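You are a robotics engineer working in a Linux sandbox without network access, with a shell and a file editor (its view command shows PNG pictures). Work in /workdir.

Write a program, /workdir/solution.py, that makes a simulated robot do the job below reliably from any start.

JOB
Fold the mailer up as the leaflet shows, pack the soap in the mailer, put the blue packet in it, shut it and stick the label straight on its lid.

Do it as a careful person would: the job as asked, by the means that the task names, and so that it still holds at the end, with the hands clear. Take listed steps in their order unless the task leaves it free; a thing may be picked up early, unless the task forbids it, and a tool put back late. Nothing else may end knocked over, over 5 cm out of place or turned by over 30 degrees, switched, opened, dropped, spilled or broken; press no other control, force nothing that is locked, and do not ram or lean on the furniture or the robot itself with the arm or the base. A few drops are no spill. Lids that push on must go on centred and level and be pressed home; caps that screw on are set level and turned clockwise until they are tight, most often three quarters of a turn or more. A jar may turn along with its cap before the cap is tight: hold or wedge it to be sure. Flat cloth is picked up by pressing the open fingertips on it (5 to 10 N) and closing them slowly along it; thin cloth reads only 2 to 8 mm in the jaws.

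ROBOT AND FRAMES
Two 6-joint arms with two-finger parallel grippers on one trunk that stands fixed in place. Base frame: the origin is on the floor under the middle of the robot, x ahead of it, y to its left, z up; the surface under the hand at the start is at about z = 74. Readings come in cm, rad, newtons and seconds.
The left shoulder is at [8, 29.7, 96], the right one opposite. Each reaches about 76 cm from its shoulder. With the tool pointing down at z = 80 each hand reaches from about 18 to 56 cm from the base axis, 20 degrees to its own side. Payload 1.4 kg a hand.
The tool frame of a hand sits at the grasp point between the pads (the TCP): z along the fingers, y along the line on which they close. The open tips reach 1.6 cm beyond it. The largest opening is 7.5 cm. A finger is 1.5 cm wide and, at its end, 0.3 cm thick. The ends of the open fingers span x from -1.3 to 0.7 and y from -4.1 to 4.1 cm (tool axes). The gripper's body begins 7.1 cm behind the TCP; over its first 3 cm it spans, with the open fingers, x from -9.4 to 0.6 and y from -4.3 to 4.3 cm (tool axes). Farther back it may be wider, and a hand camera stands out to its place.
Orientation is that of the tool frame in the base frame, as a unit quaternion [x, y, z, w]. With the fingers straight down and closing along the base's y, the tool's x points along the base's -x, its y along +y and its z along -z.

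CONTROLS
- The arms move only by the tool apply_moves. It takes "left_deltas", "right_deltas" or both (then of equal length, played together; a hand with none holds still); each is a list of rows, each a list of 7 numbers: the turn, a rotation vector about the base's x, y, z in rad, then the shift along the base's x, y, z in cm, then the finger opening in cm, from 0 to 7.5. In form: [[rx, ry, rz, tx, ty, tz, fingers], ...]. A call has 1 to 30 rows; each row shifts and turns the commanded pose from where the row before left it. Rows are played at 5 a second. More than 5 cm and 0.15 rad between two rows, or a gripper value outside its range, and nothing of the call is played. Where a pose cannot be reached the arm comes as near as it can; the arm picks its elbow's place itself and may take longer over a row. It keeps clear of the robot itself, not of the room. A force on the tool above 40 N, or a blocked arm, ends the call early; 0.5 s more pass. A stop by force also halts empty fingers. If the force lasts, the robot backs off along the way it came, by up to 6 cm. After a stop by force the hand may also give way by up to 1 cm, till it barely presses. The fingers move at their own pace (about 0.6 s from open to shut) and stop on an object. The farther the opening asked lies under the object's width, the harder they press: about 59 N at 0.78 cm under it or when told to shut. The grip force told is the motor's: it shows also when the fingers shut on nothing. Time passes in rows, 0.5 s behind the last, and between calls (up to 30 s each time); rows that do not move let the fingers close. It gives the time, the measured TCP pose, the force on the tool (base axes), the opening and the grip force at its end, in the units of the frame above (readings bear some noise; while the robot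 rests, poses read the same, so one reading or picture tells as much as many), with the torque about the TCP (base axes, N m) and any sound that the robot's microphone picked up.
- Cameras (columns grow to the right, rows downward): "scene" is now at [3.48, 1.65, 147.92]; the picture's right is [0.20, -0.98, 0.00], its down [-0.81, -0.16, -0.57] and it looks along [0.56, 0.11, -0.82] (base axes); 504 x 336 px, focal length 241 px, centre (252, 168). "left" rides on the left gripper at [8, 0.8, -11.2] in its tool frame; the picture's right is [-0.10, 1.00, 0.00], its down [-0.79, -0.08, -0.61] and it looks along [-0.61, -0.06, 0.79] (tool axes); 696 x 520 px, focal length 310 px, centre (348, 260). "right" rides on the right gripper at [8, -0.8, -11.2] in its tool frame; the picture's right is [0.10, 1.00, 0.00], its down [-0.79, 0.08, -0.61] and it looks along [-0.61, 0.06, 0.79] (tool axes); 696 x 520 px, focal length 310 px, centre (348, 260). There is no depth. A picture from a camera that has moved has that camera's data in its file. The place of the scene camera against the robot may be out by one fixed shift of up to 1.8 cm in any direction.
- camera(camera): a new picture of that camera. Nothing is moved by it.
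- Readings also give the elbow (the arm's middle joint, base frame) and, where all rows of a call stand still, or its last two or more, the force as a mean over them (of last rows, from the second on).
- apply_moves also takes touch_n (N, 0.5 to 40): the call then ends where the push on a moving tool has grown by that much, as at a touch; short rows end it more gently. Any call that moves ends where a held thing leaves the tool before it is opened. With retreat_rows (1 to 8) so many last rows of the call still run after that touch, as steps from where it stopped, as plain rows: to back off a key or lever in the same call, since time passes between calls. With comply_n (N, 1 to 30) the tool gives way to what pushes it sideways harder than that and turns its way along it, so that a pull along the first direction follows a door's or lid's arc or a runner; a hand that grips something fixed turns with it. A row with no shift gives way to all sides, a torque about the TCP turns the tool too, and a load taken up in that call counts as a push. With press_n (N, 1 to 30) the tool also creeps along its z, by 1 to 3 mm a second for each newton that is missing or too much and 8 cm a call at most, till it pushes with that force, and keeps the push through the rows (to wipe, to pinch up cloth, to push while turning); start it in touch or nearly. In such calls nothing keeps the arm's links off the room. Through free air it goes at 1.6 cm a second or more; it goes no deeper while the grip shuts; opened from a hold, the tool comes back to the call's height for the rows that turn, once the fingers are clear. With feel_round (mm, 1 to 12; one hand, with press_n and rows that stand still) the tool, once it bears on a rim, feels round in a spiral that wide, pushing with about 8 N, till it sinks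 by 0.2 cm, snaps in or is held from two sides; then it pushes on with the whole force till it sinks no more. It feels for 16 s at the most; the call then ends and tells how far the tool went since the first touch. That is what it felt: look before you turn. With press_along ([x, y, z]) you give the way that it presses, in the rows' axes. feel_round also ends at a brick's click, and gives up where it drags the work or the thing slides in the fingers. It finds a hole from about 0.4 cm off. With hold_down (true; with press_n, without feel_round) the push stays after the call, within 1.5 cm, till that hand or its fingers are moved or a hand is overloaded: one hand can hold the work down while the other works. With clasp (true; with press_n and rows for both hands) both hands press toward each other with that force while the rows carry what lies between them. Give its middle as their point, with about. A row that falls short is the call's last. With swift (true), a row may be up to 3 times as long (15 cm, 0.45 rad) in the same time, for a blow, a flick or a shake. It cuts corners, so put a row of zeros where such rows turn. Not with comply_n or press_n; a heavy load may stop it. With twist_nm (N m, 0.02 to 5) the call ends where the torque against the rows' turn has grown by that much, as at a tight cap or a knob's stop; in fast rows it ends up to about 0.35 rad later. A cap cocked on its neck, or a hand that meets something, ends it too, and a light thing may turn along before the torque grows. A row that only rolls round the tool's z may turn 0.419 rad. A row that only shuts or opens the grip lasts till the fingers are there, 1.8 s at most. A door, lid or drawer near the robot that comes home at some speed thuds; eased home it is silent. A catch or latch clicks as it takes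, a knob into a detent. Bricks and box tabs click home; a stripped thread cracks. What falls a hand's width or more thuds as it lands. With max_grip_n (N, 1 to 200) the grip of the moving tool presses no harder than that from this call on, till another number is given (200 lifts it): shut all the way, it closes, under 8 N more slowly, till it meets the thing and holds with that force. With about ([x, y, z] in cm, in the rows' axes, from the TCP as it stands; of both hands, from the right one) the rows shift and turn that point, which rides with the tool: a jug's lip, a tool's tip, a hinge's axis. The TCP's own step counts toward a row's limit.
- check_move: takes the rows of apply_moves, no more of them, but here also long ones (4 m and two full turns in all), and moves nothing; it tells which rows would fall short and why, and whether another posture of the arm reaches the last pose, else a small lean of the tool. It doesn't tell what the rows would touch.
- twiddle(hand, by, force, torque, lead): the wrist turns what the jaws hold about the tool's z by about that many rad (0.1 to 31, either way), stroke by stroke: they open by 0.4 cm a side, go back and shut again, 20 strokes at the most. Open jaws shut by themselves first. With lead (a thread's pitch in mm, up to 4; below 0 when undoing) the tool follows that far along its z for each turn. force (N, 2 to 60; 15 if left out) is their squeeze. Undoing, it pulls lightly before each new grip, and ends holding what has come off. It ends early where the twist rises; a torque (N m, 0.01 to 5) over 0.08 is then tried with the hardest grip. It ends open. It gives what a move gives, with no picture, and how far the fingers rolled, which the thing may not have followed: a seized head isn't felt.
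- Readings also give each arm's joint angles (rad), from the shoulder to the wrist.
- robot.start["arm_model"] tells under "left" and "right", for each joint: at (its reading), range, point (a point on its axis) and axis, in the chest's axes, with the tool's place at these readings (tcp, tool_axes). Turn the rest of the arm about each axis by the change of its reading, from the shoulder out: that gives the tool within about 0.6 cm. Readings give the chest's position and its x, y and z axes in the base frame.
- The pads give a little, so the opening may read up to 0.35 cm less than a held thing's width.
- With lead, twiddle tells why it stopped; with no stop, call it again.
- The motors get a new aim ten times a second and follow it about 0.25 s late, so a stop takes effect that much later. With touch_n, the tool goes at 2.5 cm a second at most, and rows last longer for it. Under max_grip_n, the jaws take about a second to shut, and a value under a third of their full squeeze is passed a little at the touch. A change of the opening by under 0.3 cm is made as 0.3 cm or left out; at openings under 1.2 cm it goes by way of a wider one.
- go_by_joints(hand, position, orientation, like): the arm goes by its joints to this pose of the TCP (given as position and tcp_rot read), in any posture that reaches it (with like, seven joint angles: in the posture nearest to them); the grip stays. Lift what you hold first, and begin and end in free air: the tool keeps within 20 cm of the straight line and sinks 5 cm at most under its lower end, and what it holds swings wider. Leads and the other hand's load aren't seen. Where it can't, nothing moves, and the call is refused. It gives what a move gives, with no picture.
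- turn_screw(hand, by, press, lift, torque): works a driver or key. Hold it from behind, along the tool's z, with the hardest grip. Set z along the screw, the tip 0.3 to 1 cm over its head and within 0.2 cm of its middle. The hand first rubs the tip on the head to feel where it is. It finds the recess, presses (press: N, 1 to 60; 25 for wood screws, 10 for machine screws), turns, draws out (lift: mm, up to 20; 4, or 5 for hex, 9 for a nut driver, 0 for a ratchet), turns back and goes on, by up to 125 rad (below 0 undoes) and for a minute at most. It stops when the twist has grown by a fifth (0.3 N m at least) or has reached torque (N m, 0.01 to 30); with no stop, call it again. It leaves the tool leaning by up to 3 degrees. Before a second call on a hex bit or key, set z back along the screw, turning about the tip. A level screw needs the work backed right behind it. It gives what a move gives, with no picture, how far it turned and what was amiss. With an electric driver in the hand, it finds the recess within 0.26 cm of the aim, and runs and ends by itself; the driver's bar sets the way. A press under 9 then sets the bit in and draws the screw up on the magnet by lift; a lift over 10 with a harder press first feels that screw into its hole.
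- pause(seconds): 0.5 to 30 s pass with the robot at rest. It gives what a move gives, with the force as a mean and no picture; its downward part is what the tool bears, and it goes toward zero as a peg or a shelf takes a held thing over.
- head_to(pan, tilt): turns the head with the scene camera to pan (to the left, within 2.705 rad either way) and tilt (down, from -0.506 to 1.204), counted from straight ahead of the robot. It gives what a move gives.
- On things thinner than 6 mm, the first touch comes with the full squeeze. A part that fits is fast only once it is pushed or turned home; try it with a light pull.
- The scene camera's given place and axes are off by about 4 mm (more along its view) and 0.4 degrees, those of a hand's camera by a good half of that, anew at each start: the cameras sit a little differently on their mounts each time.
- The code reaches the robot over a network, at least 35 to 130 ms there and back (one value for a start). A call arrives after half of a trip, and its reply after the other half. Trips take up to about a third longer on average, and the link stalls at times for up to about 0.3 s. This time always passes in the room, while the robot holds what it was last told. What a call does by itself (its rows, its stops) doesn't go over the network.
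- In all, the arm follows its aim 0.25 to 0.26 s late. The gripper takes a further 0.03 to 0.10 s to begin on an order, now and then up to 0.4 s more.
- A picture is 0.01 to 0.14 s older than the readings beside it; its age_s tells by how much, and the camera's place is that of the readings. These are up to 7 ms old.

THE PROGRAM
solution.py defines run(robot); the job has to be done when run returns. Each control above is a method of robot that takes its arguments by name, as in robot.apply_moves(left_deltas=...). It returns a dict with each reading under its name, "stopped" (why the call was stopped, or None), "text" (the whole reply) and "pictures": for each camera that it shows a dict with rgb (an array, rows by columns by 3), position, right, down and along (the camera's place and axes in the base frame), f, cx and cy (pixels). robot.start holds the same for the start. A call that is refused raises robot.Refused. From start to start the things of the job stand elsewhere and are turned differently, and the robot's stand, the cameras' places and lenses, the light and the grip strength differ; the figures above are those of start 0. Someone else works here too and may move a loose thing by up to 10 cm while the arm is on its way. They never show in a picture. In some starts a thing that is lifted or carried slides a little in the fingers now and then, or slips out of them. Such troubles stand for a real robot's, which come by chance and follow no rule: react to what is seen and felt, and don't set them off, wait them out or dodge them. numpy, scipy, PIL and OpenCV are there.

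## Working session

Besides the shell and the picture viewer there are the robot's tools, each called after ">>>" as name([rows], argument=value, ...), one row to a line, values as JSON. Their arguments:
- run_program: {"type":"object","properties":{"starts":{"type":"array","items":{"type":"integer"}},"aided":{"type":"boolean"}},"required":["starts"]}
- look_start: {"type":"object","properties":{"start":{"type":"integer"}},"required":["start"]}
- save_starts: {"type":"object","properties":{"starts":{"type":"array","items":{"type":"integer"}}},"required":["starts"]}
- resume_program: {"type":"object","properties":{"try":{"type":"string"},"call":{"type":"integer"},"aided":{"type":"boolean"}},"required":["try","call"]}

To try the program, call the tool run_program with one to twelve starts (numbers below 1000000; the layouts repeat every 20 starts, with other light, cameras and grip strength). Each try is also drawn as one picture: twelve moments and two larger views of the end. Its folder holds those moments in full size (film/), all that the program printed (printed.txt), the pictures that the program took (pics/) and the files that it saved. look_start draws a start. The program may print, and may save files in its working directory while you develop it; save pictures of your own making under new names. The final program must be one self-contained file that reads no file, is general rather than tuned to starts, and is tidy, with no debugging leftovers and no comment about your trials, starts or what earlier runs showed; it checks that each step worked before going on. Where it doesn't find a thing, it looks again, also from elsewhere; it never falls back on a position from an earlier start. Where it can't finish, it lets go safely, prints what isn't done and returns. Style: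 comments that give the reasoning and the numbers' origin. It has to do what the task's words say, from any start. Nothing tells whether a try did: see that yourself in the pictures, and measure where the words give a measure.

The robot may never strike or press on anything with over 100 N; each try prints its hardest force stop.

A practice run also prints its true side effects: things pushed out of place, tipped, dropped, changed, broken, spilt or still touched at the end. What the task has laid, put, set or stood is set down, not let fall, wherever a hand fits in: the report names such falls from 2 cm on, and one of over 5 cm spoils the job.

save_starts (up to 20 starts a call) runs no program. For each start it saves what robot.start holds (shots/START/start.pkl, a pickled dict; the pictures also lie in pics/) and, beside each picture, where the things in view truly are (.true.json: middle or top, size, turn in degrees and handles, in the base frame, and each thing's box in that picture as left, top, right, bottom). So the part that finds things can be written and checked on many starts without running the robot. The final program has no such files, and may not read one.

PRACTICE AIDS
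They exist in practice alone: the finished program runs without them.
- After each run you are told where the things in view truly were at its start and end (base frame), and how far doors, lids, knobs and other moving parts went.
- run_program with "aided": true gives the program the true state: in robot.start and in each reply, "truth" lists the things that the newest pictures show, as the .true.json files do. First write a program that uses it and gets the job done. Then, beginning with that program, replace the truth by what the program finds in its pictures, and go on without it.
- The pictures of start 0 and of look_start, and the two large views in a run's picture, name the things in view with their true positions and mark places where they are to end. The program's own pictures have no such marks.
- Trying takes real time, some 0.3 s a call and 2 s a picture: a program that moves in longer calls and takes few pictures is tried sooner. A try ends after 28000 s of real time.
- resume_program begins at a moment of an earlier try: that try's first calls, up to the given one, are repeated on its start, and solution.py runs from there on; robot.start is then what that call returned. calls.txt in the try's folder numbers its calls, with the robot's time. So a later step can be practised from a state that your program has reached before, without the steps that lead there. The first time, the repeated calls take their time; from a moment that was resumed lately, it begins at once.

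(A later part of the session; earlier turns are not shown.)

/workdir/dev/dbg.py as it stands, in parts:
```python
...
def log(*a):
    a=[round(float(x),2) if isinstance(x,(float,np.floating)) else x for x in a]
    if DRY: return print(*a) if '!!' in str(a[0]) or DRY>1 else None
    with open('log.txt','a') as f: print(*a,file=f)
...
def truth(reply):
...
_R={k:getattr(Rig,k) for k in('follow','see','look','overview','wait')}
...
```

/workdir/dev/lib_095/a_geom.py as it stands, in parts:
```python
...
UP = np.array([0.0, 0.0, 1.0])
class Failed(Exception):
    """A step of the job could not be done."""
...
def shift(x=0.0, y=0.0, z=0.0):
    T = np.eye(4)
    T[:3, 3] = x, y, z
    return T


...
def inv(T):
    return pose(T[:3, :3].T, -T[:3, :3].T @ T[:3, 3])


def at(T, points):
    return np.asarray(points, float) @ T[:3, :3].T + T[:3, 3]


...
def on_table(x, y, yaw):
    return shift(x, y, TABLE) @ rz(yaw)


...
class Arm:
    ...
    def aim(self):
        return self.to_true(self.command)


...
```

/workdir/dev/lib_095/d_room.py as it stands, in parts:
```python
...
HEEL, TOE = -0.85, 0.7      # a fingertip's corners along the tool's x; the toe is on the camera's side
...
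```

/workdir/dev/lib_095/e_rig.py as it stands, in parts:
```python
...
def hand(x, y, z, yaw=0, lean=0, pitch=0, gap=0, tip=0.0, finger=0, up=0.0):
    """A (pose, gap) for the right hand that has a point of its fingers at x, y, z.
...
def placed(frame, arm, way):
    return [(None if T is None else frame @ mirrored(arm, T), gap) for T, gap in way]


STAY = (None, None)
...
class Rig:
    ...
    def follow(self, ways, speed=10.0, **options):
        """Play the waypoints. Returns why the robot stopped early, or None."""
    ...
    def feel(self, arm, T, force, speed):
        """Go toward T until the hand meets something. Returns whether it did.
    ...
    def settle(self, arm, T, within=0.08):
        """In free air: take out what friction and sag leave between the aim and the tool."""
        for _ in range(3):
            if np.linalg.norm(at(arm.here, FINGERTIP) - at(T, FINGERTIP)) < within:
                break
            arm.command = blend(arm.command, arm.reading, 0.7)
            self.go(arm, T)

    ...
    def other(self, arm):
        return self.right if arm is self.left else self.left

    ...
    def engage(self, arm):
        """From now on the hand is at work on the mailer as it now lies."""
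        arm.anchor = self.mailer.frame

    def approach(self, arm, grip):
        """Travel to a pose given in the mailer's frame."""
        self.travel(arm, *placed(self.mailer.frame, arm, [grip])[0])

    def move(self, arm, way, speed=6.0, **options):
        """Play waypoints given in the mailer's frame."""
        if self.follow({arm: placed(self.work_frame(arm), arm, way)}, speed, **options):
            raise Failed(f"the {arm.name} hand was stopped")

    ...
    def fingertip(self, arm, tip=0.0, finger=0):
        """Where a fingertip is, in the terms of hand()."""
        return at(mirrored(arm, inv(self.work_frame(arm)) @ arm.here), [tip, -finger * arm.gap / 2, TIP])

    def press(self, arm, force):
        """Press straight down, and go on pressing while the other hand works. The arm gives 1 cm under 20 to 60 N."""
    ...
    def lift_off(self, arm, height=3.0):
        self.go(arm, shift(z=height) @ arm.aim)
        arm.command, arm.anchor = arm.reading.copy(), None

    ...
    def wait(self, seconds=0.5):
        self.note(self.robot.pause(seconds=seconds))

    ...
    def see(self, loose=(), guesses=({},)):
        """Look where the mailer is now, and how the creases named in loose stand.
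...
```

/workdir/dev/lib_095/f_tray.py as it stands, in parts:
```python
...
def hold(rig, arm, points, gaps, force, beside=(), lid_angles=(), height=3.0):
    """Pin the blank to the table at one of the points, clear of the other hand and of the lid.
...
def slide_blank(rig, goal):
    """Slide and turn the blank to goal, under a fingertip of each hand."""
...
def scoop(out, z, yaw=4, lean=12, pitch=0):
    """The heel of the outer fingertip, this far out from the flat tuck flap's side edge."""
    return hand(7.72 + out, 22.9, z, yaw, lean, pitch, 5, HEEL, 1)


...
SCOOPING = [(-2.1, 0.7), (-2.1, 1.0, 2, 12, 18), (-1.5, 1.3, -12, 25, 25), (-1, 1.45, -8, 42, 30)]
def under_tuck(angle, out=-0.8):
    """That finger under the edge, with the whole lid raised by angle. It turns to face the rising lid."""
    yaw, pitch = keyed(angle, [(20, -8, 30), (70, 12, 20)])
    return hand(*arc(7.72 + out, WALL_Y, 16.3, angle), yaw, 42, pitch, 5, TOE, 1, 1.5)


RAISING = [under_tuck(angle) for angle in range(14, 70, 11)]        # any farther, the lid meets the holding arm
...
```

```bash
cd /workdir; grep -a "SITES\|BLOCKS" runs/096_start224/log.txt; awk '/SEE lift_lid/{f=1} f{print} /SEE scoop_lid/{exit}' runs/096_start224/log.txt | grep -av press; echo; for d in runs/096_start215 runs/08[29]_start*; do echo "$(basename $d) $(grep -a 'SEE lift_lid' $d/log.txt | head -1 | sed 's/.*[sr] x=/x=/; s/mis.*//') n=$(grep -ac 'SEE scoop_lid' $d/log.txt) $(grep -a 'scoop_lid:10' $d/log.txt | head -3 | sed 's/.*follow L//' | tr '\n' '/')"; done | cut -c1-230
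```

```text
SITES lift=34,9,-64 walls=34,7,-95 ears-=39,10,-90 ears+=39,18,-90 side+=35,18,-70 side-=39,4,-90 pack=45,6,-48 flaps=39,4,-90 wing=39,4,-90 shut=40,6,-90
BLOCKS feeder=47,-18,-66/12x12x8 soap=53,48,104/8x5x2 packet=53,36,11/6x4x2 thing 1=80,13,-93/43x21x30 thing 2=47,71,-90/18x24x6 thing 3=31,77,-90/3x3x6
   SEE lift_lid:9 66s,67r x=35.6(+0.5) y=10.0(+0.8) yaw=-68(+0.2) mis=0.001 0s |
135 scoop_lid:3 move L |
136 scoop_lid:4 settle L |
138 scoop_lid:5 feel L |
139 scoop_lid:5 feel L |
150 scoop_lid:10 follow L e-0.8,1.4,-0.1 F-2,6,3 |
153 scoop_lid:10 follow L | yaw=-70
160 scoop_lid:10 follow L |
164 scoop_lid:11 move L |
167 scoop_lid:12 wait |
171 scoop_lid:13 move L |
   SEE scoop_lid:14 84s x=36.2(+0.7) y=10.0(+0.6) yaw=-69(+0.7) back=0(+0) mis=0.001 0s |

096_start215 x=33.1(-0.1) y=6.3(+0.1) yaw=-62(-0.2)  n=1  e-1.1,1.6,-0.1 F-2,5,6 |/ e-0.8,1.5,-0.8 F-0,5,-1 |/ e-0.3,0.9,-0.8 F-5,4,6 |/
082_start100 x=35.3(-0.6) y=5.2(+0.2) yaw=-58(+0.1)  n=3 182 scoop_lid:10 move L e-0.0,0.4,-0.1 | back=20/215 scoop_lid:10 move L | back=21 lid=-0/247 scoop_lid:10 move L | back=22 lid=-0/
082_start101 x=31.6(-0.7) y=7.0(+0.6) yaw=-59(+0.9)  n=1 267 scoop_lid:10 move L | back=20/
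082_start102 x=33.9(+1.7) y=5.1(-0.3) yaw=-62(-0.2)  n=2 181 scoop_lid:10 move L | back=19/214 scoop_lid:10 move L | back=21 lid=-0/
082_start103 x=34.4(+0.5) y=4.9(-0.2) yaw=-61(-0.2)  n=2 186 scoop_lid:10 move L | back=20/220 scoop_lid:10 move L e0.1,1.7,-0.6 F6,5,-6 | x=33.1 yaw=-57 tilt=2 tuck=-24 side+=2 back=61 lid=15 fe+=2/
082_start104 x=35.5(+0.7) y=9.6(+0.6) yaw=-67(+0.8)  n=1 153 scoop_lid:10 move L e0.6,1.1,-0.1 F2,4,1 | tuck=-9 back=69 lid=8/
082_start105 x=35.8(-0.4) y=5.0(+0.4) yaw=-56(+0.2)  n=1 241 scoop_lid:10 move L | back=20/
082_start108 x=31.1(-0.6) y=2.4(+0.1) yaw=-61(+0.1)  n=1 300 scoop_lid:10 move L | back=21/
082_start110 x=34.1(+1.3) y=4.8(-0.2) yaw=-63(-0.5)  n=1 250 scoop_lid:10 move L | back=20/
082_start111 x=33.9(-0.2) y=5.2(-0.1) yaw=-62(+0.2)  n=1 296 scoop_lid:10 move L | back=21/
082_start112 x=35.5(-0.0) y=5.0(-0.3) yaw=-60(-0.8)  n=1 269 scoop_lid:10 move L | back=19/
082_start113 x=34.2(+0.6) y=5.4(-0.4) yaw=-61(-0.5)  n=9 145 scoop_lid:10 move L | back=20/177 scoop_lid:10 move L | back=23 lid=-0/210 scoop_lid:10 move L | back=22 lid=-0/
082_start116 x=34.2(-0.3) y=5.2(+0.3) yaw=-60(+0.1)  n=1 245 scoop_lid:10 move L | back=20/
089_start106 x=33.9(+0.6) y=5.0(+0.5) yaw=-63(-0.2)  n=1  e-1.1,1.4,0.1 F-4,6,5 |/ e-0.9,1.4,-0.6 F-1,5,-1 |/ e-0.6,0.9,-0.8 |/
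089_start107 x=34.1(-0.8) y=5.1(+0.4) yaw=-62(+0.3)  n=1  e-0.9,1.3,-0.0 F-3,4,5 |/ e-0.8,1.3,-0.7 F-0,4,-1 |/ e-0.6,0.8,-0.9 F-5,4,5 |/
089_start109 x=33.7(-0.7) y=5.1(+0.1) yaw=-65(-0.0)  n=1  e-0.9,1.5,-0.0 F-2,5,6 |/ e-0.7,1.4,-0.6 F-1,4,-1 |/ e-0.5,0.9,-1.0 F-9,5,8 |/
089_start114 x=34.0(-0.7) y=5.4(+0.2) yaw=-63(-0.4)  n=1  e-1.0,1.5,0.0 F-2,5,6 |/ e-0.8,1.3,-0.6 F-2,4,-1 |/ e-0.6,0.8,-0.8 F-4,3,3 |/
089_start115 x=33.4(+0.1) y=6.4(+0.1) yaw=-61(+0.1)  n=1  e-1.1,1.4,0.0 F-2,4,5 |/ e-1.0,1.4,-0.5 F-0,4,-1 |/ e-0.7,0.9,-0.8 F-7,4,8 |/
089_start117 x=29.9(-1.2) y=13.7(+0.3) yaw=-52(-0.0)  n=1  e-1.3,1.3,-0.0 F-3,4,5 |/ e-1.0,1.1,-0.5 |/ e-0.7,0.6,-0.8 F-5,3,4 |/
089_start118 x=34.1(+0.5) y=5.2(-0.1) yaw=-62(-0.4)  n=1  e-1.0,1.4,0.1 F-3,4,5 |/ e-0.8,1.3,-0.4 F0,4,0 |/ e-0.6,0.9,-0.8 |/
089_start119 x=34.3(-0.8) y=5.3(+0.5) yaw=-65(+0.5)  n=1  e-1.0,1.6,-0.0 F-2,8,6 |/ e-0.8,1.5,-0.7 F0,4,-1 |/ e-0.4,0.8,-0.9 |/
089_start123 x=34.7(+0.3) y=4.6(-0.2) yaw=-65(-0.6)  n=1  e-1.0,1.6,0.1 F-3,7,5 |/ e-0.7,1.5,-0.5 |/ e-0.4,0.9,-0.8 |/
089_start131 x=33.7(-0.3) y=5.4(-0.0) yaw=-61(+0.4)  n=1  e-1.1,1.5,-0.0 F-3,5,4 |/ e-0.9,1.4,-0.6 F-2,4,-1 |/ e-0.6,0.9,-0.8 F-7,5,8 |/
089_start132 x=35.3(-0.3) y=4.8(-0.0) yaw=-59(-0.6)  n=1  e-1.0,1.1,0.1 F-3,4,5 |/ e-0.8,1.1,-0.5 |/ e-0.4,0.6,-0.9 |/
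089_start133 x=34.0(+0.5) y=5.3(-0.3) yaw=-61(-0.9)  n=1  e-1.0,1.4,0.1 F-3,4,4 |/ e-0.8,1.2,-0.5 F-0,5,-1 |/ e-0.6,0.8,-0.8 F-7,3,8 |/
```

```bash
cd /workdir; for d in runs/096_start2* runs/089_start*; do echo "$(basename $d) $(grep -a 'scoop_lid:7' $d/log.txt | awk '{t=$1; if(p&&t-p>8) exit; p=t; l=$0} END{print l}' | sed 's/.*press R//') $(grep -a 'SEE lift_lid' $d/log.txt | head -1 | sed 's/.*[sr] x=/x=/; s/mis.*//') -> $(grep -a 'SEE scoop_lid' $d/log.txt | head -1 | sed 's/.*[srl] x=/x=/; s/mis.*//')"; done | cut -c1-230; cat dev/lib/a_geom.py | sed -n 95,227p
```

```text
096_start215  e-0.0,-0.1,1.4 F-4,-5,29 | x=33.1(-0.1) y=6.3(+0.1) yaw=-62(-0.2)  -> x=33.5(+0.1) y=6.2(-0.1) yaw=-63(-0.1) back=26(+0) 
096_start224  e-0.1,-0.1,1.2 F-6,-6,30 | x=35.6(+0.5) y=10.0(+0.8) yaw=-68(+0.2)  -> x=36.2(+0.7) y=10.0(+0.6) yaw=-69(+0.7) back=0(+0) 
089_start106  e-0.2,-0.1,1.3 F-3,-5,29 | x=33.9(+0.6) y=5.0(+0.5) yaw=-63(-0.2)  -> x=34.0(+0.6) y=4.9(+0.3) yaw=-63(-0.0) back=26(+1) 
089_start107  e-0.1,-0.1,1.4 F-3,-3,29 | x=34.1(-0.8) y=5.1(+0.4) yaw=-62(+0.3)  -> x=34.3(-0.7) y=4.9(+0.2) yaw=-63(+0.1) back=26(+1) 
089_start109  e-0.1,-0.1,1.4 F-3,-2,28 | x=33.7(-0.7) y=5.1(+0.1) yaw=-65(-0.0)  -> x=33.8(-0.7) y=5.1(+0.0) yaw=-65(-0.2) back=25(+1) 
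089_start114  e-0.3,-0.2,1.4 F0,-0,29 | x=34.0(-0.7) y=5.4(+0.2) yaw=-63(-0.4)  -> x=34.3(-0.4) y=5.3(+0.1) yaw=-64(-0.3) back=28(+1) 
089_start115  e-0.1,-0.1,1.5 F-3,-4,30 | x=33.4(+0.1) y=6.4(+0.1) yaw=-61(+0.1)  -> x=33.6(+0.2) y=6.2(-0.1) yaw=-61(-0.2) back=27(+0) 
089_start117  e-0.2,-0.1,1.7 F0,-1,29 | x=29.9(-1.2) y=13.7(+0.3) yaw=-52(-0.0)  -> x=30.1(-1.1) y=13.5(+0.1) yaw=-53(-0.1) back=26(+1) 
089_start118  e-0.1,-0.1,1.4 F-4,-4,28 | x=34.1(+0.5) y=5.2(-0.1) yaw=-62(-0.4)  -> x=34.4(+0.7) y=5.1(-0.3) yaw=-63(-0.6) back=27(+0) 
089_start119  e-0.1,-0.1,1.5 F-4,-4,28 | x=34.3(-0.8) y=5.3(+0.5) yaw=-65(+0.5)  -> x=34.6(-0.7) y=5.3(+0.4) yaw=-66(+0.4) back=26(+0) 
089_start123  e-0.3,-0.1,1.5 F-4,-5,29 | x=34.7(+0.3) y=4.6(-0.2) yaw=-65(-0.6)  -> x=35.2(+0.6) y=4.7(-0.2) yaw=-66(-0.2) back=24(-1) 
089_start131  e-0.2,-0.1,1.5 F-3,-4,28 | x=33.7(-0.3) y=5.4(-0.0) yaw=-61(+0.4)  -> x=34.0(-0.1) y=5.3(-0.1) yaw=-62(+0.2) back=27(+1) 
089_start132  e-0.2,-0.0,1.5 F-3,-5,29 | x=35.3(-0.3) y=4.8(-0.0) yaw=-59(-0.6)  -> x=35.6(-0.1) y=4.6(-0.4) yaw=-60(-0.7) back=28(+1) 
089_start133  e-0.2,-0.0,1.3 F-2,-4,30 | x=34.0(+0.5) y=5.3(-0.3) yaw=-61(-0.9)  -> x=34.3(+0.6) y=5.3(-0.4) yaw=-61(-0.5) back=27(-0) 
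def wrap(degrees, period=360):
    return (degrees + period / 2) % period - period / 2


def alike(A, B, distance, degrees):
    """Whether two poses on the table are within this distance and this turn of each other."""
    return np.linalg.norm(A[:2, 3] - B[:2, 3]) < distance and abs(yaw_of(inv(A) @ B)) < degrees


def as_balls(points):
    """Points as balls (x, y, z, radius) of no size."""
    return np.c_[points, np.zeros(len(points))]


def unit(v):
    v = np.asarray(v, float)
    return v / np.maximum(np.linalg.norm(v, axis=-1, keepdims=True), 1e-9)


DOWN = ry(180)          # fingers down, hand camera toward the robot
TIP = 1.6               # the fingertips' reach beyond the TCP
FINGERTIP = TIP * UP
NO_LOAD = np.zeros((0, 3))


# --------------------------------------------------------------------------- the arms

class Arm:
    """Kinematics of one arm, and the difference between its readings and the truth.

    The link lengths and joint ranges are those of robot.start["arm_model"].
    """

    UPPER, FORE, FORE_BEND, WRIST = 26.4, 25.224, 0.2402, 7.4
    HAND = np.array([4.4, 0.0, 16.63])
    LOW = np.array([-2.583, -1.536, 0.36, -1.536, 0.035, -2.059])    # elbow: short of straight
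    HIGH = np.array([3.019, 2.059, 3.054, 1.536, 3.107, 2.059])
    # Likely size of each error: six joint zeros (degrees), the foot's place (cm), and the
    # camera's shift (cm) and turn (degrees) on its mount.
    SPREAD = np.array([1.2, 0.4, 0.5, 3, 3, 3, 1.0, 1.0, 0.4, 0.3, 0.3, 0.5, 0.2, 0.2, 0.2])
    SAG = np.radians(0.4)   # the wrist gives about this much under a level hand's weight

    def __init__(self, name, start):
        self.name = name
        self.side = 1 if name == "left" else -1
        self.foot = np.array([6.0, 30.0 * self.side, 96.0])
        self.error = np.zeros(15)
        self.end = "-" if name == "left" else "+"       # the end of the mailer on its side
        self.anchor = None                      # while it is at work: the frame that it works in
        self.load = NO_LOAD                     # points round what it carries, in the tool's frame
        self.take_reading(start)
        self.command = self.reading.copy()      # the commanded pose, as the robot counts it
        self.gap_command = min(self.gap, 7.5)
        self.mount = inv(self.reading) @ camera_pose(start["pictures"][name])

    def take_reading(self, reply):
        rotation = Rotation.from_quat(reply[self.name + "_tcp_rot"]).as_matrix()
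        self.reading = pose(rotation, reply[self.name + "_position"])
        self.force = np.array(reply[self.name + "_ft_force"], float)
        self.gap = float(reply[self.name + "_finger_gap"])

    def frames(self, q):
        """Poses of the shoulder, elbow, the two wrist joints and the TCP."""
        d = np.degrees(q)
        bend = np.degrees(self.FORE_BEND)
        shoulder = shift(*self.foot) @ rz(-self.side * d[0]) @ shift(x=2.0)
        elbow = shoulder @ ry(d[1]) @ shift(z=self.UPPER)
        wrist = elbow @ ry(d[2] - bend) @ shift(z=self.FORE)
        knuckle = wrist @ ry(d[3] + bend) @ shift(z=self.WRIST)
        tcp = knuckle @ rx(self.side * (90 - d[4])) @ rz(-self.side * d[5]) @ shift(*self.HAND)
        return shoulder, elbow, wrist, knuckle, tcp

    def joints(self, T):
        """Inverse kinematics, elbow up. Beyond reach, the elbow angle falls out of range."""
        R = T[:3, :3]
        knuckle = T[:3, 3] - R @ self.HAND - self.foot
        yaw = np.arctan2(knuckle[1], knuckle[0])
        out = np.array([np.cos(yaw), np.sin(yaw), 0.0])
        pitch = (np.arctan2(R[:, 2] @ out, R[2, 2]) + 0.5) % (2 * np.pi) - 0.5
        swing = np.arcsin(np.clip(R[1, 2] * out[0] - R[0, 2] * out[1], -1, 1))
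        axis = np.cos(pitch) * out - np.sin(pitch) * UP
        roll = np.arctan2(R[:, 1] @ axis, R[:, 0] @ axis)
        r = knuckle @ out - 2.0 - self.WRIST * np.sin(pitch)
        h = knuckle[2] - self.WRIST * np.cos(pitch)
        c = (r * r + h * h - self.UPPER ** 2 - self.FORE ** 2) / (2 * self.UPPER * self.FORE)
        bend = np.arccos(np.clip(c, -1, 1)) - max(c - 1, 0)
        lift = np.arctan2(r, h) - np.arctan2(self.FORE * np.sin(bend),
                                             self.UPPER + self.FORE * np.cos(bend))
        elbow = bend + self.FORE_BEND
        return np.array([-self.side * yaw, lift, elbow, pitch - lift - elbow,
                         np.pi / 2 + self.side * swing, self.side * roll])

    def joint_errors(self, q, error):
        pitch = q[1] + q[2] + q[3]
        sag = [0, 0, 0, np.sin(pitch), -0.5 * np.cos(pitch) * np.cos(q[4]), 0]
        return np.radians(error[:6]) + self.SAG * np.array(sag)

    def to_true(self, reading, error=None):
        error = self.error if error is None else error
        q = self.joints(reading)
        return shift(*error[6:9]) @ self.frames(q + self.joint_errors(q, error))[-1]

    def motor_joints(self, T):
        """The joint readings at which the tool truly has pose T."""
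        q = self.joints(shift(*-self.error[6:9]) @ T)
        return q - self.joint_errors(q, self.error)

    def to_reading(self, T):
        return self.frames(self.motor_joints(T))[-1]

    def camera_at(self, reading, error=None):
        error = self.error if error is None else error
        return self.to_true(reading, error) @ self.mount @ twist(error[9:])

    def slack(self, T):
        """How far (rad) the tightest joint is from its end with the tool at T."""
        q = self.motor_joints(T)
        return min((q - self.LOW).min(), (self.HIGH - q).min())

    @property
    def here(self):
        return self.to_true(self.reading)

    @property
    def aim(self):
        return self.to_true(self.command)


def camera_pose(picture):
    return pose(np.array([picture["right"], picture["down"], picture["along"]]).T,
                picture["position"])
```

```bash
cd /workdir; cat > dev/x5.py <<'E'
def fine(rig,arm,tag):
    L=rig.reply; t=truth(L); o=rig.other(arm)
    h=rig.fingertip(arm,HEEL,1); toe=rig.fingertip(arm,TOE,1)
    Tm=on_table(t['x'],t['y'],t['yaw']); e=at(Tm,[-7.72,22.9,0]); 
    if 'e0' not in LAST: LAST['e0']=(Tm,e)
    d=(e-LAST['e0'][1])@LAST['e0'][0][:3,:3]
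    log(f"F {tag} heel {h[0]-7.72:.2f},{h[1]-22.9:.2f},{h[2]:.2f} toe {toe[0]-7.72:.2f},{toe[2]:.2f} edge in {d[0]:.2f} yaw {t['yaw']:.1f} xy {t['x']:.2f},{t['y']:.2f} back {t.get('back',0):.1f} lid {t.get('lid',0):.1f} tuck {t.get('tuck',0):.1f} FL",np.round(arm.force),'FR',np.round(o.force))
def scoop_lid(rig, arm):
    rig.engage(arm); LAST.pop('e0',0)
    rig.move(arm, [scoop(0.7, 3), scoop(0.7, 0.6)])
    rig.settle(arm, placed(arm.anchor, arm, [scoop(0.7, 0.6)])[0][0])
    rig.feel(arm, shift(z=-1.3) @ arm.aim, 4, 0.7)
    table = arm.anchor @ shift(z=rig.fingertip(arm, HEEL, 1)[2]); fine(rig,arm,'felt')
    rig.press(rig.other(arm), 30); fine(rig,arm,'pressed')
    EXTRA(rig,arm)
    last=np.array([0.7,-0.3,4,12,0.])
    for row,n,speed in [((0.7,-.3),1,1.5),((-2.1,-.3),3,1.5),(SCOOPING[0],4,.5),(SCOOPING[1],3,3.5),(SCOOPING[2],3,3.5),(SCOOPING[3],2,3.5)]:
        row=np.r_[row,[0,0,4,12,0][len(row):]]
        for r in np.linspace(last,row,n+1)[1:]:
            _R['follow'](rig,{arm: placed(table, arm, [scoop(*r)]) + [STAY]}, speed); fine(rig,arm,' '.join(f'{x:.1f}' for x in r))
        last=row
    rig.move(arm, RAISING[:2]); fine(rig,arm,'raised')
    raise Failed('x')
def EXTRA(rig,arm): pass
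def let_go(rig): pass
E
dev/rs 96:224:2 "$(cat dev/x5.py)" "TRIES=1" "UNTIL=2"
```

```text
096_start224 43
```

>>> resume_program(try="096_start224", call=43, aided=true)

```text
start 224: the program ran to its end; ended at 176 s after 55 calls; force stops 0; side effects: pk box is still touched; picture: runs/097_start224/film.png
truly, at the start (base frame, cm): mailer middle [41.8, 13.7, 74.1], turned -76.0 degrees; soap middle [52.6, 47.2, 74.9], turned 104.0 degrees; mailer inside top [42.2, 13.8, 74.3], turned -76.0 degrees; blue packet middle [52.7, 35.8, 74.8], turned -166.0 degrees; label middle [41.9, -21.0, 81.5], turned -69.0 degrees; mailer right front ear middle [37.0, 1.0, 74.1], turned to -0.0 degrees (shut 90.0, open 0.0); mailer front wall middle [34.2, 11.9, 74.1], turned to 0.0 degrees (shut 90.0, open 0.0); mailer right outer wall middle [44.6, 2.1, 74.1], turned to -0.0 degrees (shut 90.0, open 0.0); mailer right wall top middle [45.3, -0.8, 74.1], turned to -0.0 degrees (shut 90.0, open 0.0); mailer right inner wall middle [46.0, -3.6, 74.1], turned to 0.0 degrees (shut 90.0, open 0.0); mailer left front ear middle [31.7, 22.9, 74.1], turned to -0.0 degrees (shut 90.0, open 0.0); mailer left inner wall middle [37.6, 31.1, 74.1], turned to -0.0 degrees (shut 90.0, open 0.0); mailer left wall top middle [38.3, 28.3, 74.1], turned to -0.0 degrees (shut 90.0, open 0.0); mailer left outer wall middle [39.0, 25.4, 74.1], turned to -0.0 degrees (shut 90.0, open 0.0); label feeder middle [46.1, -19.3, 77.7], turned -69.0 degrees; mailer right back ear middle [51.9, 4.6, 74.1], turned to 0.0 degrees (shut 90.0, open 0.0)
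truly, at the end (base frame, cm): mailer middle [35.4, 9.5, 74.1], turned -71.0 degrees; soap middle [52.6, 47.2, 74.9], turned 104.0 degrees; mailer inside top [35.8, 9.6, 74.3], turned -71.0 degrees; blue packet middle [52.7, 35.8, 74.8], turned -166.0 degrees; mailer back wall middle [42.8, 12.1, 74.2], turned to 0.2 degrees (shut 90.0, open 0.0); mailer right outer wall middle [39.4, -1.8, 74.2], turned to 0.1 degrees (shut 90.0, open 0.0); mailer front wall middle [28.1, 6.9, 74.2], turned to 0.0 degrees (shut 90.0, open 0.0); mailer left lid wing middle [46.7, 24.2, 74.2], turned to 0.0 degrees (shut 90.0, open 0.0); mailer right back ear middle [46.4, 1.4, 74.2], turned to 0.0 degrees (shut 90.0, open 0.0); mailer tuck flap middle [56.9, 17.0, 74.2], turned to 0.1 degrees (shut 90.0, open 0.0); mailer lid middle [50.0, 14.6, 74.2], turned to -0.1 degrees (shut 90.0, open 0.0); mailer right front ear middle [31.9, -3.6, 74.2], turned to 0.0 degrees (shut 90.0, open 0.0); mailer right wall top middle [40.4, -4.7, 74.2], turned to 0.1 degrees (shut 90.0, open 0.0); mailer right inner wall middle [41.4, -7.4, 74.2], turned to -0.0 degrees (shut 90.0, open 0.0); mailer left outer wall middle [31.5, 20.8, 74.2], turned to 0.0 degrees (shut 90.0, open 0.0); mailer left back ear middle [39.0, 22.6, 74.2], turned to 0.0 degrees (shut 90.0, open 0.0)
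truly, parts that move: mailer right front ear turns from 90 (shut) to 0 (open) degrees: -0 at the start, -0 to -0 on the way, 0 at the end; mailer front wall turns from 90 (shut) to 0 (open) degrees: 0 at the start, 0 to 0 on the way, 0 at the end; mailer right outer wall turns from 90 (shut) to 0 (open) degrees: -0 at the start, -0 to 0.1 on the way, 0.1 at the end; mailer right wall top turns from 90 (shut) to 0 (open) degrees: -0 at the start, -0 to 0.1 on the way, 0.1 at the end; mailer right inner wall turns from 90 (shut) to 0 (open) degrees: 0 at the start, 0 to 0 on the way, -0 at the end; mailer left front ear turns from 90 (shut) to 0 (open) degrees: -0 at the start, -0 to -0 on the way, 0 at the end; mailer left inner wall turns from 90 (shut) to 0 (open) degrees: -0 at the start, -0 to -0 on the way, 0 at the end; mailer left wall top turns from 90 (shut) to 0 (open) degrees: -0 at the start, -0 to -0 on the way, 0 at the end
```

```bash
cd /workdir; dev/lg 224 | grep -a "^F \|!!\|SEE lift"
```

```text
   SEE lift_lid:9 66s,67r x=35.5(+0.5) y=9.6(+0.4) yaw=-68(+0.3) mis=0.000 0s |
F felt heel 0.61,0.06,0.15 toe 0.72,0.16 edge in 0.00 yaw -68.0 xy 35.02,9.19 back -0.0 lid 0.0 tuck -0.0 FL [0. 0. 0.] FR [-1. -1.  1.]
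F pressed heel 0.62,0.06,0.15 toe 0.73,0.15 edge in -0.02 yaw -68.0 xy 35.05,9.24 back 0.0 lid -0.0 tuck -0.0 FL [-1.  0.  1.] FR [-6. -7. 28.]
F 0.7 -0.3 4.0 12.0 0.0 heel 0.63,0.02,0.08 toe 0.74,0.07 edge in -0.02 yaw -68.0 xy 35.05,9.24 back 0.0 lid -0.0 tuck -0.0 FL [3. 0. 5.] FR [-5. -7. 27.]
F -0.2 -0.3 4.0 12.0 0.0 heel 0.18,-0.06,0.11 toe 0.29,0.12 edge in -0.04 yaw -68.0 xy 35.05,9.25 back 0.0 lid -0.0 tuck -0.0 FL [2. 2. 6.] FR [-4. -8. 27.]
F -1.2 -0.3 4.0 12.0 0.0 heel 0.08,-0.14,0.06 toe 0.19,0.06 edge in -0.03 yaw -68.0 xy 35.06,9.25 back 0.0 lid -0.0 tuck -0.0 FL [-3.  4.  3.] FR [-6. -7. 28.]
F -2.1 -0.3 4.0 12.0 0.0 heel -0.28,-0.06,0.05 toe -0.16,0.05 edge in 0.23 yaw -68.7 xy 35.16,9.30 back 0.0 lid -0.0 tuck 0.0 FL [-2.  5.  3.] FR [-5. -7. 26.]
F -2.1 -0.0 4.0 12.0 0.0 heel -0.37,-0.03,0.06 toe -0.25,0.06 edge in 0.33 yaw -69.0 xy 35.20,9.32 back 0.0 lid -0.0 tuck 0.0 FL [-3.  6.  2.] FR [-4. -7. 26.]
F -2.1 0.2 4.0 12.0 0.0 heel -0.57,0.08,0.13 toe -0.45,0.11 edge in 0.58 yaw -69.7 xy 35.28,9.38 back 0.0 lid -0.0 tuck 0.0 FL [2. 3. 0.] FR [-5. -6. 26.]
F -2.1 0.5 4.0 12.0 0.0 heel -0.61,0.10,0.29 toe -0.49,0.27 edge in 0.60 yaw -69.7 xy 35.29,9.40 back 0.2 lid 0.0 tuck 0.0 FL [-1.  4. -1.] FR [-4. -7. 26.]
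F -2.1 0.7 4.0 12.0 0.0 heel -0.58,0.12,0.46 toe -0.46,0.44 edge in 0.60 yaw -69.7 xy 35.29,9.40 back 0.6 lid 0.3 tuck 0.0 FL [-1.  3. -0.] FR [-6. -8. 27.]
F -2.1 0.8 3.3 12.0 6.0 heel -0.77,0.15,0.76 toe -0.70,0.58 edge in 0.81 yaw -70.3 xy 35.36,9.44 back 0.9 lid 0.9 tuck 0.0 FL [ 3.  4. -1.] FR [-6. -7. 26.]
F -2.1 0.9 2.7 12.0 12.0 heel -0.75,0.06,0.84 toe -0.73,0.52 edge in 0.81 yaw -70.3 xy 35.36,9.44 back 1.0 lid 0.9 tuck 0.0 FL [ 2.  4. -1.] FR [-6. -8. 27.]
F -2.1 1.0 2.0 12.0 18.0 heel -0.73,0.02,0.90 toe -0.76,0.42 edge in 0.81 yaw -70.3 xy 35.36,9.44 back 0.7 lid 0.9 tuck 0.0 FL [ 1.  3. -1.] FR [-6. -6. 27.]
F -1.9 1.1 -2.7 16.3 20.3 heel -0.51,0.01,0.90 toe -0.71,0.36 edge in 0.82 yaw -70.3 xy 35.37,9.45 back 0.5 lid 0.9 tuck 0.0 FL [ 2.  3. -0.] FR [-7. -6. 27.]
F -1.7 1.2 -7.3 20.7 22.7 heel -0.37,-0.04,0.98 toe -0.73,0.40 edge in 0.82 yaw -70.3 xy 35.37,9.45 back 0.6 lid 0.9 tuck 0.0 FL [ 0.  3. -1.] FR [-6. -5. 26.]
F -1.5 1.3 -12.0 25.0 25.0 heel -0.21,-0.11,0.99 toe -0.75,0.37 edge in 0.85 yaw -70.4 xy 35.39,9.47 back 0.4 lid 0.9 tuck 0.0 FL [ 0.  3. -1.] FR [-7. -7. 26.]
F -1.2 1.4 -10.0 33.5 27.5 heel -0.08,-0.09,0.96 toe -0.70,0.34 edge in 0.86 yaw -70.4 xy 35.40,9.47 back 0.2 lid 0.9 tuck 0.0 FL [ 1.  4. -1.] FR [-6. -6. 26.]
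F -1.0 1.4 -8.0 42.0 30.0 heel -0.04,-0.06,1.07 toe -0.74,0.46 edge in 0.93 yaw -70.6 xy 35.43,9.49 back 0.5 lid 0.9 tuck 0.0 FL [-0.  3.  0.] FR [-5. -6. 25.]
F raised heel -0.86,-0.93,6.49 toe -1.51,5.93 edge in 0.93 yaw -70.6 xy 35.44,9.49 back 0.2 lid -0.1 tuck 0.1 FL [ 2. -1. -1.] FR [-5. -8. 26.]
!! TROUBLE 2 x ['fold_front', 'lift_lid', 'scoop_lid'] x=35.2 y=9.3 yaw=-70.6
```

```bash
cd /workdir; cat > dev/x6.py <<'E'
def EXTRA(rig,arm):
    o=rig.other(arm); want=4*arm.anchor[:3,0]+30*UP
    for _ in range(6):
        d=(o.force-want)*[.09,.09,1/70]
        _R['follow'](rig,{o:[(shift(*d)@o.aim,None),STAY]},1.5); fine(rig,arm,'ease '+str(np.round(o.command[:3,3]-o.reading[:3,3],2)))
E
dev/rs 96:224:2 "$(cat dev/x5.py dev/x6.py)" "TRIES=1" "UNTIL=2"
```

```text
096_start224 43
```

>>> resume_program(try="096_start224", call=43, aided=true)

```text
start 224: the program ran to its end; ended at 180 s after 57 calls; force stops 0; side effects: pk box is still touched; pk box flap is still touched; picture: runs/098_start224/film.png
truly, at the start (base frame, cm): mailer middle [41.8, 13.7, 74.1], turned -76.0 degrees; soap middle [52.6, 47.2, 74.9], turned 104.0 degrees; mailer inside top [42.2, 13.8, 74.3], turned -76.0 degrees; blue packet middle [52.7, 35.8, 74.8], turned -166.0 degrees; label middle [41.9, -21.0, 81.5], turned -69.0 degrees; mailer right front ear middle [37.0, 1.0, 74.1], turned to -0.0 degrees (shut 90.0, open 0.0); mailer front wall middle [34.2, 11.9, 74.1], turned to 0.0 degrees (shut 90.0, open 0.0); mailer right outer wall middle [44.6, 2.1, 74.1], turned to -0.0 degrees (shut 90.0, open 0.0); mailer right wall top middle [45.3, -0.8, 74.1], turned to -0.0 degrees (shut 90.0, open 0.0); mailer right inner wall middle [46.0,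 -3.6, 74.1], turned to 0.0 degrees (shut 90.0, open 0.0); mailer left front ear middle [31.7, 22.9, 74.1], turned to -0.0 degrees (shut 90.0, open 0.0); mailer left inner wall middle [37.6, 31.1, 74.1], turned to -0.0 degrees (shut 90.0, open 0.0); mailer left wall top middle [38.3, 28.3, 74.1], turned to -0.0 degrees (shut 90.0, open 0.0); mailer left outer wall middle [39.0, 25.4, 74.1], turned to -0.0 degrees (shut 90.0, open 0.0); label feeder middle [46.1, -19.3, 77.7], turned -69.0 degrees; mailer right back ear middle [51.9, 4.6, 74.1], turned to 0.0 degrees (shut 90.0, open 0.0)
truly, at the end (base frame, cm): mailer middle [35.2, 9.4, 74.1], turned -69.0 degrees; soap middle [52.6, 47.2, 74.9], turned 104.0 degrees; mailer inside top [35.6, 9.5, 74.3], turned -69.0 degrees; blue packet middle [52.7, 35.8, 74.8], turned -166.0 degrees; mailer tuck flap middle [55.4, 17.2, 80.1], turned to 0.0 degrees (shut 90.0, open 0.0); mailer left lid wing middle [45.6, 24.2, 77.3], turned to 0.0 degrees (shut 90.0, open 0.0); mailer back wall middle [42.5, 12.2, 74.8], turned to 13.2 degrees (shut 90.0, open 0.0); mailer front wall middle [28.0, 6.5, 74.2], turned to 0.0 degrees (shut 90.0, open 0.0); mailer right outer wall middle [39.6, -1.8, 74.2], turned to 0.0 degrees (shut 90.0, open 0.0); mailer lid middle [49.2, 14.7, 77.3], turned to 9.3 degrees (shut 90.0, open 0.0); mailer right back ear middle [46.4, 1.6, 74.7], turned to 0.0 degrees (shut 90.0, open 0.0); mailer right front ear middle [32.2, -3.9, 74.2], turned to 0.0 degrees (shut 90.0, open 0.0); mailer right wall top middle [40.7, -4.6, 74.2], turned to 0.1 degrees (shut 90.0, open 0.0); mailer right inner wall middle [41.7, -7.3, 74.2], turned to -0.0 degrees (shut 90.0, open 0.0); mailer left back ear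 middle [38.3, 22.6, 74.7], turned to 0.0 degrees (shut 90.0, open 0.0); mailer left outer wall middle [30.9, 20.5, 74.2], turned to 0.0 degrees (shut 90.0, open 0.0)
truly, parts that move: mailer right front ear turns from 90 (shut) to 0 (open) degrees: -0 at the start, -0 to -0 on the way, 0 at the end; mailer front wall turns from 90 (shut) to 0 (open) degrees: 0 at the start, 0 to 0 on the way, 0 at the end; mailer right outer wall turns from 90 (shut) to 0 (open) degrees: -0 at the start, -0 to -0 on the way, 0 at the end; mailer right wall top turns from 90 (shut) to 0 (open) degrees: -0 at the start, -0 to 0.1 on the way, 0.1 at the end; mailer right inner wall turns from 90 (shut) to 0 (open) degrees: 0 at the start, 0 to 0 on the way, -0 at the end; mailer left front ear turns from 90 (shut) to 0 (open) degrees: -0 at the start, -0 to -0 on the way, 0 at the end; mailer left inner wall turns from 90 (shut) to 0 (open) degrees: -0 at the start, -0 to -0 on the way, 0 at the end; mailer left wall top turns from 90 (shut) to 0 (open) degrees: -0 at the start, -0 to -0 on the way, 0 at the end
```

```bash
cd /workdir; dev/lg 224 | grep -a "^F \|!!\|SEE lift"
```

```text
   SEE lift_lid:9 66s,67r x=35.6(+0.5) y=10.0(+0.7) yaw=-67(+0.7) mis=0.001 0s |
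F felt heel 0.73,-0.02,0.14 toe 0.83,0.14 edge in 0.00 yaw -67.7 xy 35.11,9.26 back -0.0 lid 0.0 tuck -0.0 FL [1. 0. 1.] FR [-0. -1.  1.]
F pressed heel 0.75,-0.04,0.12 toe 0.85,0.12 edge in 0.01 yaw -67.7 xy 35.12,9.27 back 0.0 lid -0.0 tuck -0.0 FL [0. 1. 0.] FR [-5. -7. 28.]
F ease [-0.35 -0.28 -1.17] heel 0.75,-0.04,0.12 toe 0.85,0.12 edge in 0.01 yaw -67.7 xy 35.12,9.27 back 0.0 lid -0.0 tuck -0.0 FL [-0. -0.  1.] FR [-2. -6. 26.]
F ease [-0.67 -0.52 -1.24] heel 0.75,-0.04,0.12 toe 0.85,0.12 edge in 0.01 yaw -67.7 xy 35.12,9.27 back 0.0 lid -0.0 tuck -0.0 FL [0. 0. 1.] FR [-2. -8. 24.]
F ease [-0.92 -0.83 -1.31] heel 0.74,-0.04,0.12 toe 0.84,0.12 edge in 0.01 yaw -67.7 xy 35.12,9.27 back 0.0 lid -0.0 tuck -0.0 FL [-0.  0.  1.] FR [-2. -6. 23.]
F ease [-1.19 -1.02 -1.39] heel 0.74,-0.05,0.13 toe 0.85,0.13 edge in 0.01 yaw -67.7 xy 35.12,9.27 back 0.0 lid -0.0 tuck -0.0 FL [-0.  0.  1.] FR [-0. -6. 22.]
F ease [-1.33 -1.18 -1.48] heel 0.75,-0.05,0.13 toe 0.86,0.13 edge in 0.01 yaw -67.7 xy 35.12,9.27 back 0.0 lid -0.0 tuck -0.0 FL [-0. -0.  0.] FR [-0. -6. 22.]
F ease [-1.47 -1.38 -1.58] heel 0.75,-0.05,0.13 toe 0.86,0.13 edge in 0.01 yaw -67.7 xy 35.12,9.27 back 0.0 lid -0.0 tuck -0.0 FL [ 0. -0.  1.] FR [ 0. -8. 23.]
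F 0.7 -0.3 4.0 12.0 0.0 heel 0.73,-0.09,0.07 toe 0.84,0.08 edge in -0.00 yaw -67.8 xy 35.12,9.27 back 0.0 lid -0.0 tuck -0.0 FL [-1.  1.  5.] FR [ 0. -6. 22.]
F -0.2 -0.3 4.0 12.0 0.0 heel 0.27,-0.21,0.06 toe 0.39,0.07 edge in -0.01 yaw -67.7 xy 35.12,9.28 back 0.0 lid -0.0 tuck -0.0 FL [-2.  2.  2.] FR [-0. -6. 22.]
F -1.2 -0.3 4.0 12.0 0.0 heel -0.09,-0.24,0.04 toe 0.03,0.06 edge in -0.02 yaw -67.7 xy 35.12,9.29 back 0.0 lid -0.0 tuck 0.0 FL [-3.  4.  5.] FR [-0. -7. 23.]
F -2.1 -0.3 4.0 12.0 0.0 heel -0.42,-0.27,0.06 toe -0.29,0.08 edge in -0.03 yaw -67.7 xy 35.12,9.29 back -0.0 lid -0.0 tuck -0.0 FL [-3.  6.  4.] FR [-1. -7. 22.]
F -2.1 -0.0 4.0 12.0 0.0 heel -0.53,-0.21,0.11 toe -0.41,0.13 edge in 0.12 yaw -68.1 xy 35.15,9.30 back 0.0 lid -0.0 tuck 0.0 FL [-2.  4.  2.] FR [ 0. -6. 22.]
F -2.1 0.2 4.0 12.0 0.0 heel -0.69,-0.11,0.24 toe -0.57,0.25 edge in 0.29 yaw -68.5 xy 35.20,9.32 back 0.1 lid 0.0 tuck 0.0 FL [-2.  3. -0.] FR [-1. -7. 22.]
F -2.1 0.5 4.0 12.0 0.0 heel -0.69,-0.06,0.37 toe -0.57,0.38 edge in 0.30 yaw -68.5 xy 35.20,9.31 back 0.4 lid 0.2 tuck 0.0 FL [-2.  3.  0.] FR [ 0. -6. 22.]
F -2.1 0.7 4.0 12.0 0.0 heel -0.75,-0.07,0.57 toe -0.62,0.58 edge in 0.34 yaw -68.6 xy 35.22,9.32 back 0.8 lid 0.5 tuck 0.0 FL [ 1.  3. -0.] FR [-0. -6. 23.]
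F -2.1 0.8 3.3 12.0 6.0 heel -0.76,-0.09,0.65 toe -0.68,0.51 edge in 0.34 yaw -68.6 xy 35.22,9.32 back 0.9 lid 0.7 tuck 0.0 FL [ 1.  4. -1.] FR [-1. -7. 23.]
F -2.1 0.9 2.7 12.0 12.0 heel -0.77,-0.09,0.67 toe -0.74,0.36 edge in 0.34 yaw -68.6 xy 35.22,9.32 back 0.7 lid 0.8 tuck 0.0 FL [ 1.  4. -0.] FR [-1. -6. 21.]
F -2.1 1.0 2.0 12.0 18.0 heel -0.74,-0.11,0.77 toe -0.76,0.32 edge in 0.34 yaw -68.6 xy 35.22,9.32 back 0.8 lid 0.8 tuck 0.0 FL [ 0.  3. -0.] FR [-1. -6. 22.]
F -1.9 1.1 -2.7 16.3 20.3 heel -0.56,-0.13,0.74 toe -0.75,0.22 edge in 0.34 yaw -68.6 xy 35.22,9.32 back 0.4 lid 0.8 tuck 0.0 FL [ 2.  3. -0.] FR [-1. -6. 22.]
F -1.7 1.2 -7.3 20.7 22.7 heel -0.42,-0.15,0.77 toe -0.78,0.20 edge in 0.40 yaw -68.8 xy 35.23,9.33 back 0.4 lid 0.8 tuck 0.0 FL [ 0.  3. -1.] FR [-0. -6. 23.]
F -1.5 1.3 -12.0 25.0 25.0 heel -0.25,-0.21,0.81 toe -0.79,0.21 edge in 0.40 yaw -68.8 xy 35.23,9.33 back 0.4 lid 0.8 tuck 0.0 FL [-0.  2.  1.] FR [-1. -6. 24.]
F -1.2 1.4 -10.0 33.5 27.5 heel -0.16,-0.26,0.83 toe -0.77,0.23 edge in 0.40 yaw -68.8 xy 35.23,9.33 back 0.5 lid 0.8 tuck 0.0 FL [-2.  2.  2.] FR [-2. -7. 23.]
F -1.0 1.4 -8.0 42.0 30.0 heel -0.10,-0.20,0.85 toe -0.79,0.27 edge in 0.39 yaw -68.8 xy 35.23,9.35 back 1.0 lid 0.8 tuck 0.0 FL [-2.  1.  1.] FR [-0. -6. 22.]
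F raised heel -0.17,-0.93,5.76 toe -0.81,5.20 edge in 0.40 yaw -68.8 xy 35.25,9.37 back 13.2 lid 9.3 tuck 0.0 FL [-1.  2. -2.] FR [-0. -6. 23.]
!! TROUBLE 2 x ['fold_front', 'lift_lid', 'scoop_lid'] x=35.3 y=9.4 yaw=-67.8 back=13 lid=9
```

```bash
cd /workdir; cat > dev/x7.py <<'E'
BASE=[(-2.1, 0.7), (-2.1, 1.0, 2, 12, 18), (-1.5, 1.3, -12, 25, 25), (-1, 1.45, -8, 42, 30)]
def var(deep=0,low=0):
    return [(r[0]-deep*k,r[1]-low*j,*r[2:]) for r,k,j in zip(BASE,(0,0,.7,1),(0,.6,1,1))]
VARS={'base':(0,var()),'ease':(1,var()),'deep':(0,var(.7)),'low':(0,var(0,.3)),'ease+low':(1,var(0,.3)),'low+deep':(0,var(.7,.3)),'all':(1,var(.7,.3))}
def trial(rig,name):
    ease,rows=VARS[name]; arm,o=rig.arms
    slide_blank(rig, rig.sites["lift"])
    rig.approach(arm, scoop(0.7, 3)); rig.engage(arm)
    hold(rig, o, [(3, 0.5), (5, 0)], [7], 12, [scoop(*row) for row in SCOOPING] + RAISING, [68])
    rig.see(); rig.engage(arm); t0=truth(rig.robot.cam)
    rig.move(arm, [scoop(0.7, 3), scoop(0.7, 0.6)])
    rig.settle(arm, placed(arm.anchor, arm, [scoop(0.7, 0.6)])[0][0])
    rig.feel(arm, shift(z=-1.3) @ arm.aim, 4, 0.7)
    table = arm.anchor @ shift(z=rig.fingertip(arm, HEEL, 1)[2])
    rig.press(o, 30); F0=o.force.copy()
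    if ease:
        rig.follow({o:[(shift(*np.clip(0.25*o.force[:2],-2,2))@o.aim,None),STAY]},2); rig.press(o,30)
    F1=o.force.copy(); s=''
    for r, speed in ([(0.7, -0.3), (0.7, -0.3), (-2.1, -0.3)], 1.5), (rows[:1], 0.5), (rows[1:], 3.5):
        st=rig.follow({arm: placed(table, arm, [scoop(*row) for row in r]) + [STAY]}, speed)
        toe=rig.fingertip(arm,TOE,1); t=truth(rig.reply); s+=f" {toe[0]-7.72:.2f},{toe[2]-(inv(arm.anchor)@table)[2,3]:.2f}/{.31*t.get('back',0)+.22*t.get('lid',0):.2f}"+('STOP' if st else '')
    rig.move(arm,[under_tuck(9)]); t=truth(rig.reply); up=.31*t.get('back',0)+.22*t.get('lid',0)
    log(f"V {name} {'OK' if up>1.2 else 'MISS'} up={up:.1f} rest={t0.get('back',0):.1f},{t0.get('lid',0):.1f} dyaw={t['yaw']-t0['yaw']:.1f} pitch={np.degrees(np.arccos(-o.aim[2,2])):.0f}",np.round(F0),np.round(F1),s)
    rig.move(arm,[under_tuck(7),under_tuck(7,2.5),scoop(2.5,3)]); arm.anchor=None
    if up>1.2:
        rig.move(arm,[hand(5,19,3,4,0,12,0,TOE),hand(5,19,.6,4,0,12,0,TOE)]); rig.feel(arm,shift(z=-1.2)@arm.aim,6,2); rig.wait(5); rig.move(arm,[hand(5,19,3,4,0,12,0,TOE)])
    rig.lift_off(o,6); rig.see()
def trials(rig):
    names=list(VARS); k=int(rig.mailer['x']*1000)%len(names)
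    for name in names[k:]+names[:k]:
        try: trial(rig,name)
        except Failed as why: log('V',name,'FAILED',why); let_go(rig); rig.see()
STEPS=STEPS[:2]+(('trials',trials),)
E
dev/rs 96:224:2 "$(cat dev/x7.py)" "TRIES=1" "UNTIL=2"
```

```text
096_start224 43
```

>>> resume_program(try="096_start224", call=43, aided=true)

```text
start 224: the program ran to its end; ended at 624 s after 310 calls; force stops 4, the hardest at 40 N; side effects: none; picture: runs/099_start224/film.png
truly, at the start (base frame, cm): mailer middle [41.8, 13.7, 74.1], turned -76.0 degrees; soap middle [52.6, 47.2, 74.9], turned 104.0 degrees; mailer inside top [42.2, 13.8, 74.3], turned -76.0 degrees; blue packet middle [52.7, 35.8, 74.8], turned -166.0 degrees; label middle [41.9, -21.0, 81.5], turned -69.0 degrees; mailer right front ear middle [37.0, 1.0, 74.1], turned to -0.0 degrees (shut 90.0, open 0.0); mailer front wall middle [34.2, 11.9, 74.1], turned to 0.0 degrees (shut 90.0, open 0.0); mailer right outer wall middle [44.6, 2.1, 74.1], turned to -0.0 degrees (shut 90.0, open 0.0); mailer right wall top middle [45.3, -0.8, 74.1], turned to -0.0 degrees (shut 90.0, open 0.0); mailer right inner wall middle [46.0, -3.6, 74.1], turned to 0.0 degrees (shut 90.0, open 0.0); mailer left front ear middle [31.7, 22.9, 74.1], turned to -0.0 degrees (shut 90.0, open 0.0); mailer left inner wall middle [37.6, 31.1, 74.1], turned to -0.0 degrees (shut 90.0, open 0.0); mailer left wall top middle [38.3, 28.3, 74.1], turned to -0.0 degrees (shut 90.0, open 0.0); mailer left outer wall middle [39.0, 25.4, 74.1], turned to -0.0 degrees (shut 90.0, open 0.0); label feeder middle [46.1, -19.3, 77.7], turned -69.0 degrees; mailer right back ear middle [51.9, 4.6, 74.1], turned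 to 0.0 degrees (shut 90.0, open 0.0)
truly, at the end (base frame, cm): mailer middle [34.6, 8.6, 74.1], turned -72.0 degrees; soap middle [52.6, 47.2, 74.9], turned 104.0 degrees; mailer inside top [35.0, 8.7, 74.3], turned -72.0 degrees; blue packet middle [52.7, 35.8, 74.8], turned -166.0 degrees; mailer left lid wing middle [46.2, 23.1, 74.2], turned to 0.0 degrees (shut 90.0, open 0.0); mailer tuck flap middle [56.2, 15.7, 74.2], turned to 0.0 degrees (shut 90.0, open 0.0); mailer back wall middle [42.0, 11.1, 74.2], turned to 0.0 degrees (shut 90.0, open 0.0); mailer front wall middle [27.2, 6.2, 74.2], turned to 0.0 degrees (shut 90.0, open 0.0); mailer right outer wall middle [38.4, -2.8, 74.2], turned to 0.1 degrees (shut 90.0, open 0.0); mailer lid middle [49.3, 13.5, 74.1], turned to -0.0 degrees (shut 90.0, open 0.0); mailer right back ear middle [45.4, 0.4, 74.2], turned to 0.0 degrees (shut 90.0, open 0.0); mailer right front ear middle [30.9, -4.4, 74.2], turned to 0.0 degrees (shut 90.0, open 0.0); mailer right wall top middle [39.3, -5.6, 74.2], turned to 0.1 degrees (shut 90.0, open 0.0); mailer left back ear middle [38.4, 21.7, 74.2], turned to 0.0 degrees (shut 90.0, open 0.0); mailer right inner wall middle [40.2, -8.4, 74.2], turned to -0.0 degrees (shut 90.0, open 0.0); mailer left outer wall middle [30.9, 20.0, 74.2], turned to 0.0 degrees (shut 90.0, open 0.0)
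truly, parts that move: mailer right front ear turns from 90 (shut) to 0 (open) degrees: -0 at the start, -0 to -0 on the way, 0 at the end; mailer front wall turns from 90 (shut) to 0 (open) degrees: 0 at the start, 0 to 0 on the way, 0 at the end; mailer right outer wall turns from 90 (shut) to 0 (open) degrees: -0 at the start, -0 to 0.1 on the way, 0.1 at the end; mailer right wall top turns from 90 (shut) to 0 (open) degrees: -0 at the start, -0 to 0.1 on the way, 0.1 at the end; mailer right inner wall turns from 90 (shut) to 0 (open) degrees: 0 at the start, 0 to 0 on the way, -0 at the end; mailer left front ear turns from 90 (shut) to 0 (open) degrees: -0 at the start, -0 to -0 on the way, 0 at the end; mailer left inner wall turns from 90 (shut) to 0 (open) degrees: -0 at the start, -0 to -0 on the way, -0 at the end; mailer left wall top turns from 90 (shut) to 0 (open) degrees: -0 at the start, -0 to -0 on the way, 0 at the end
```

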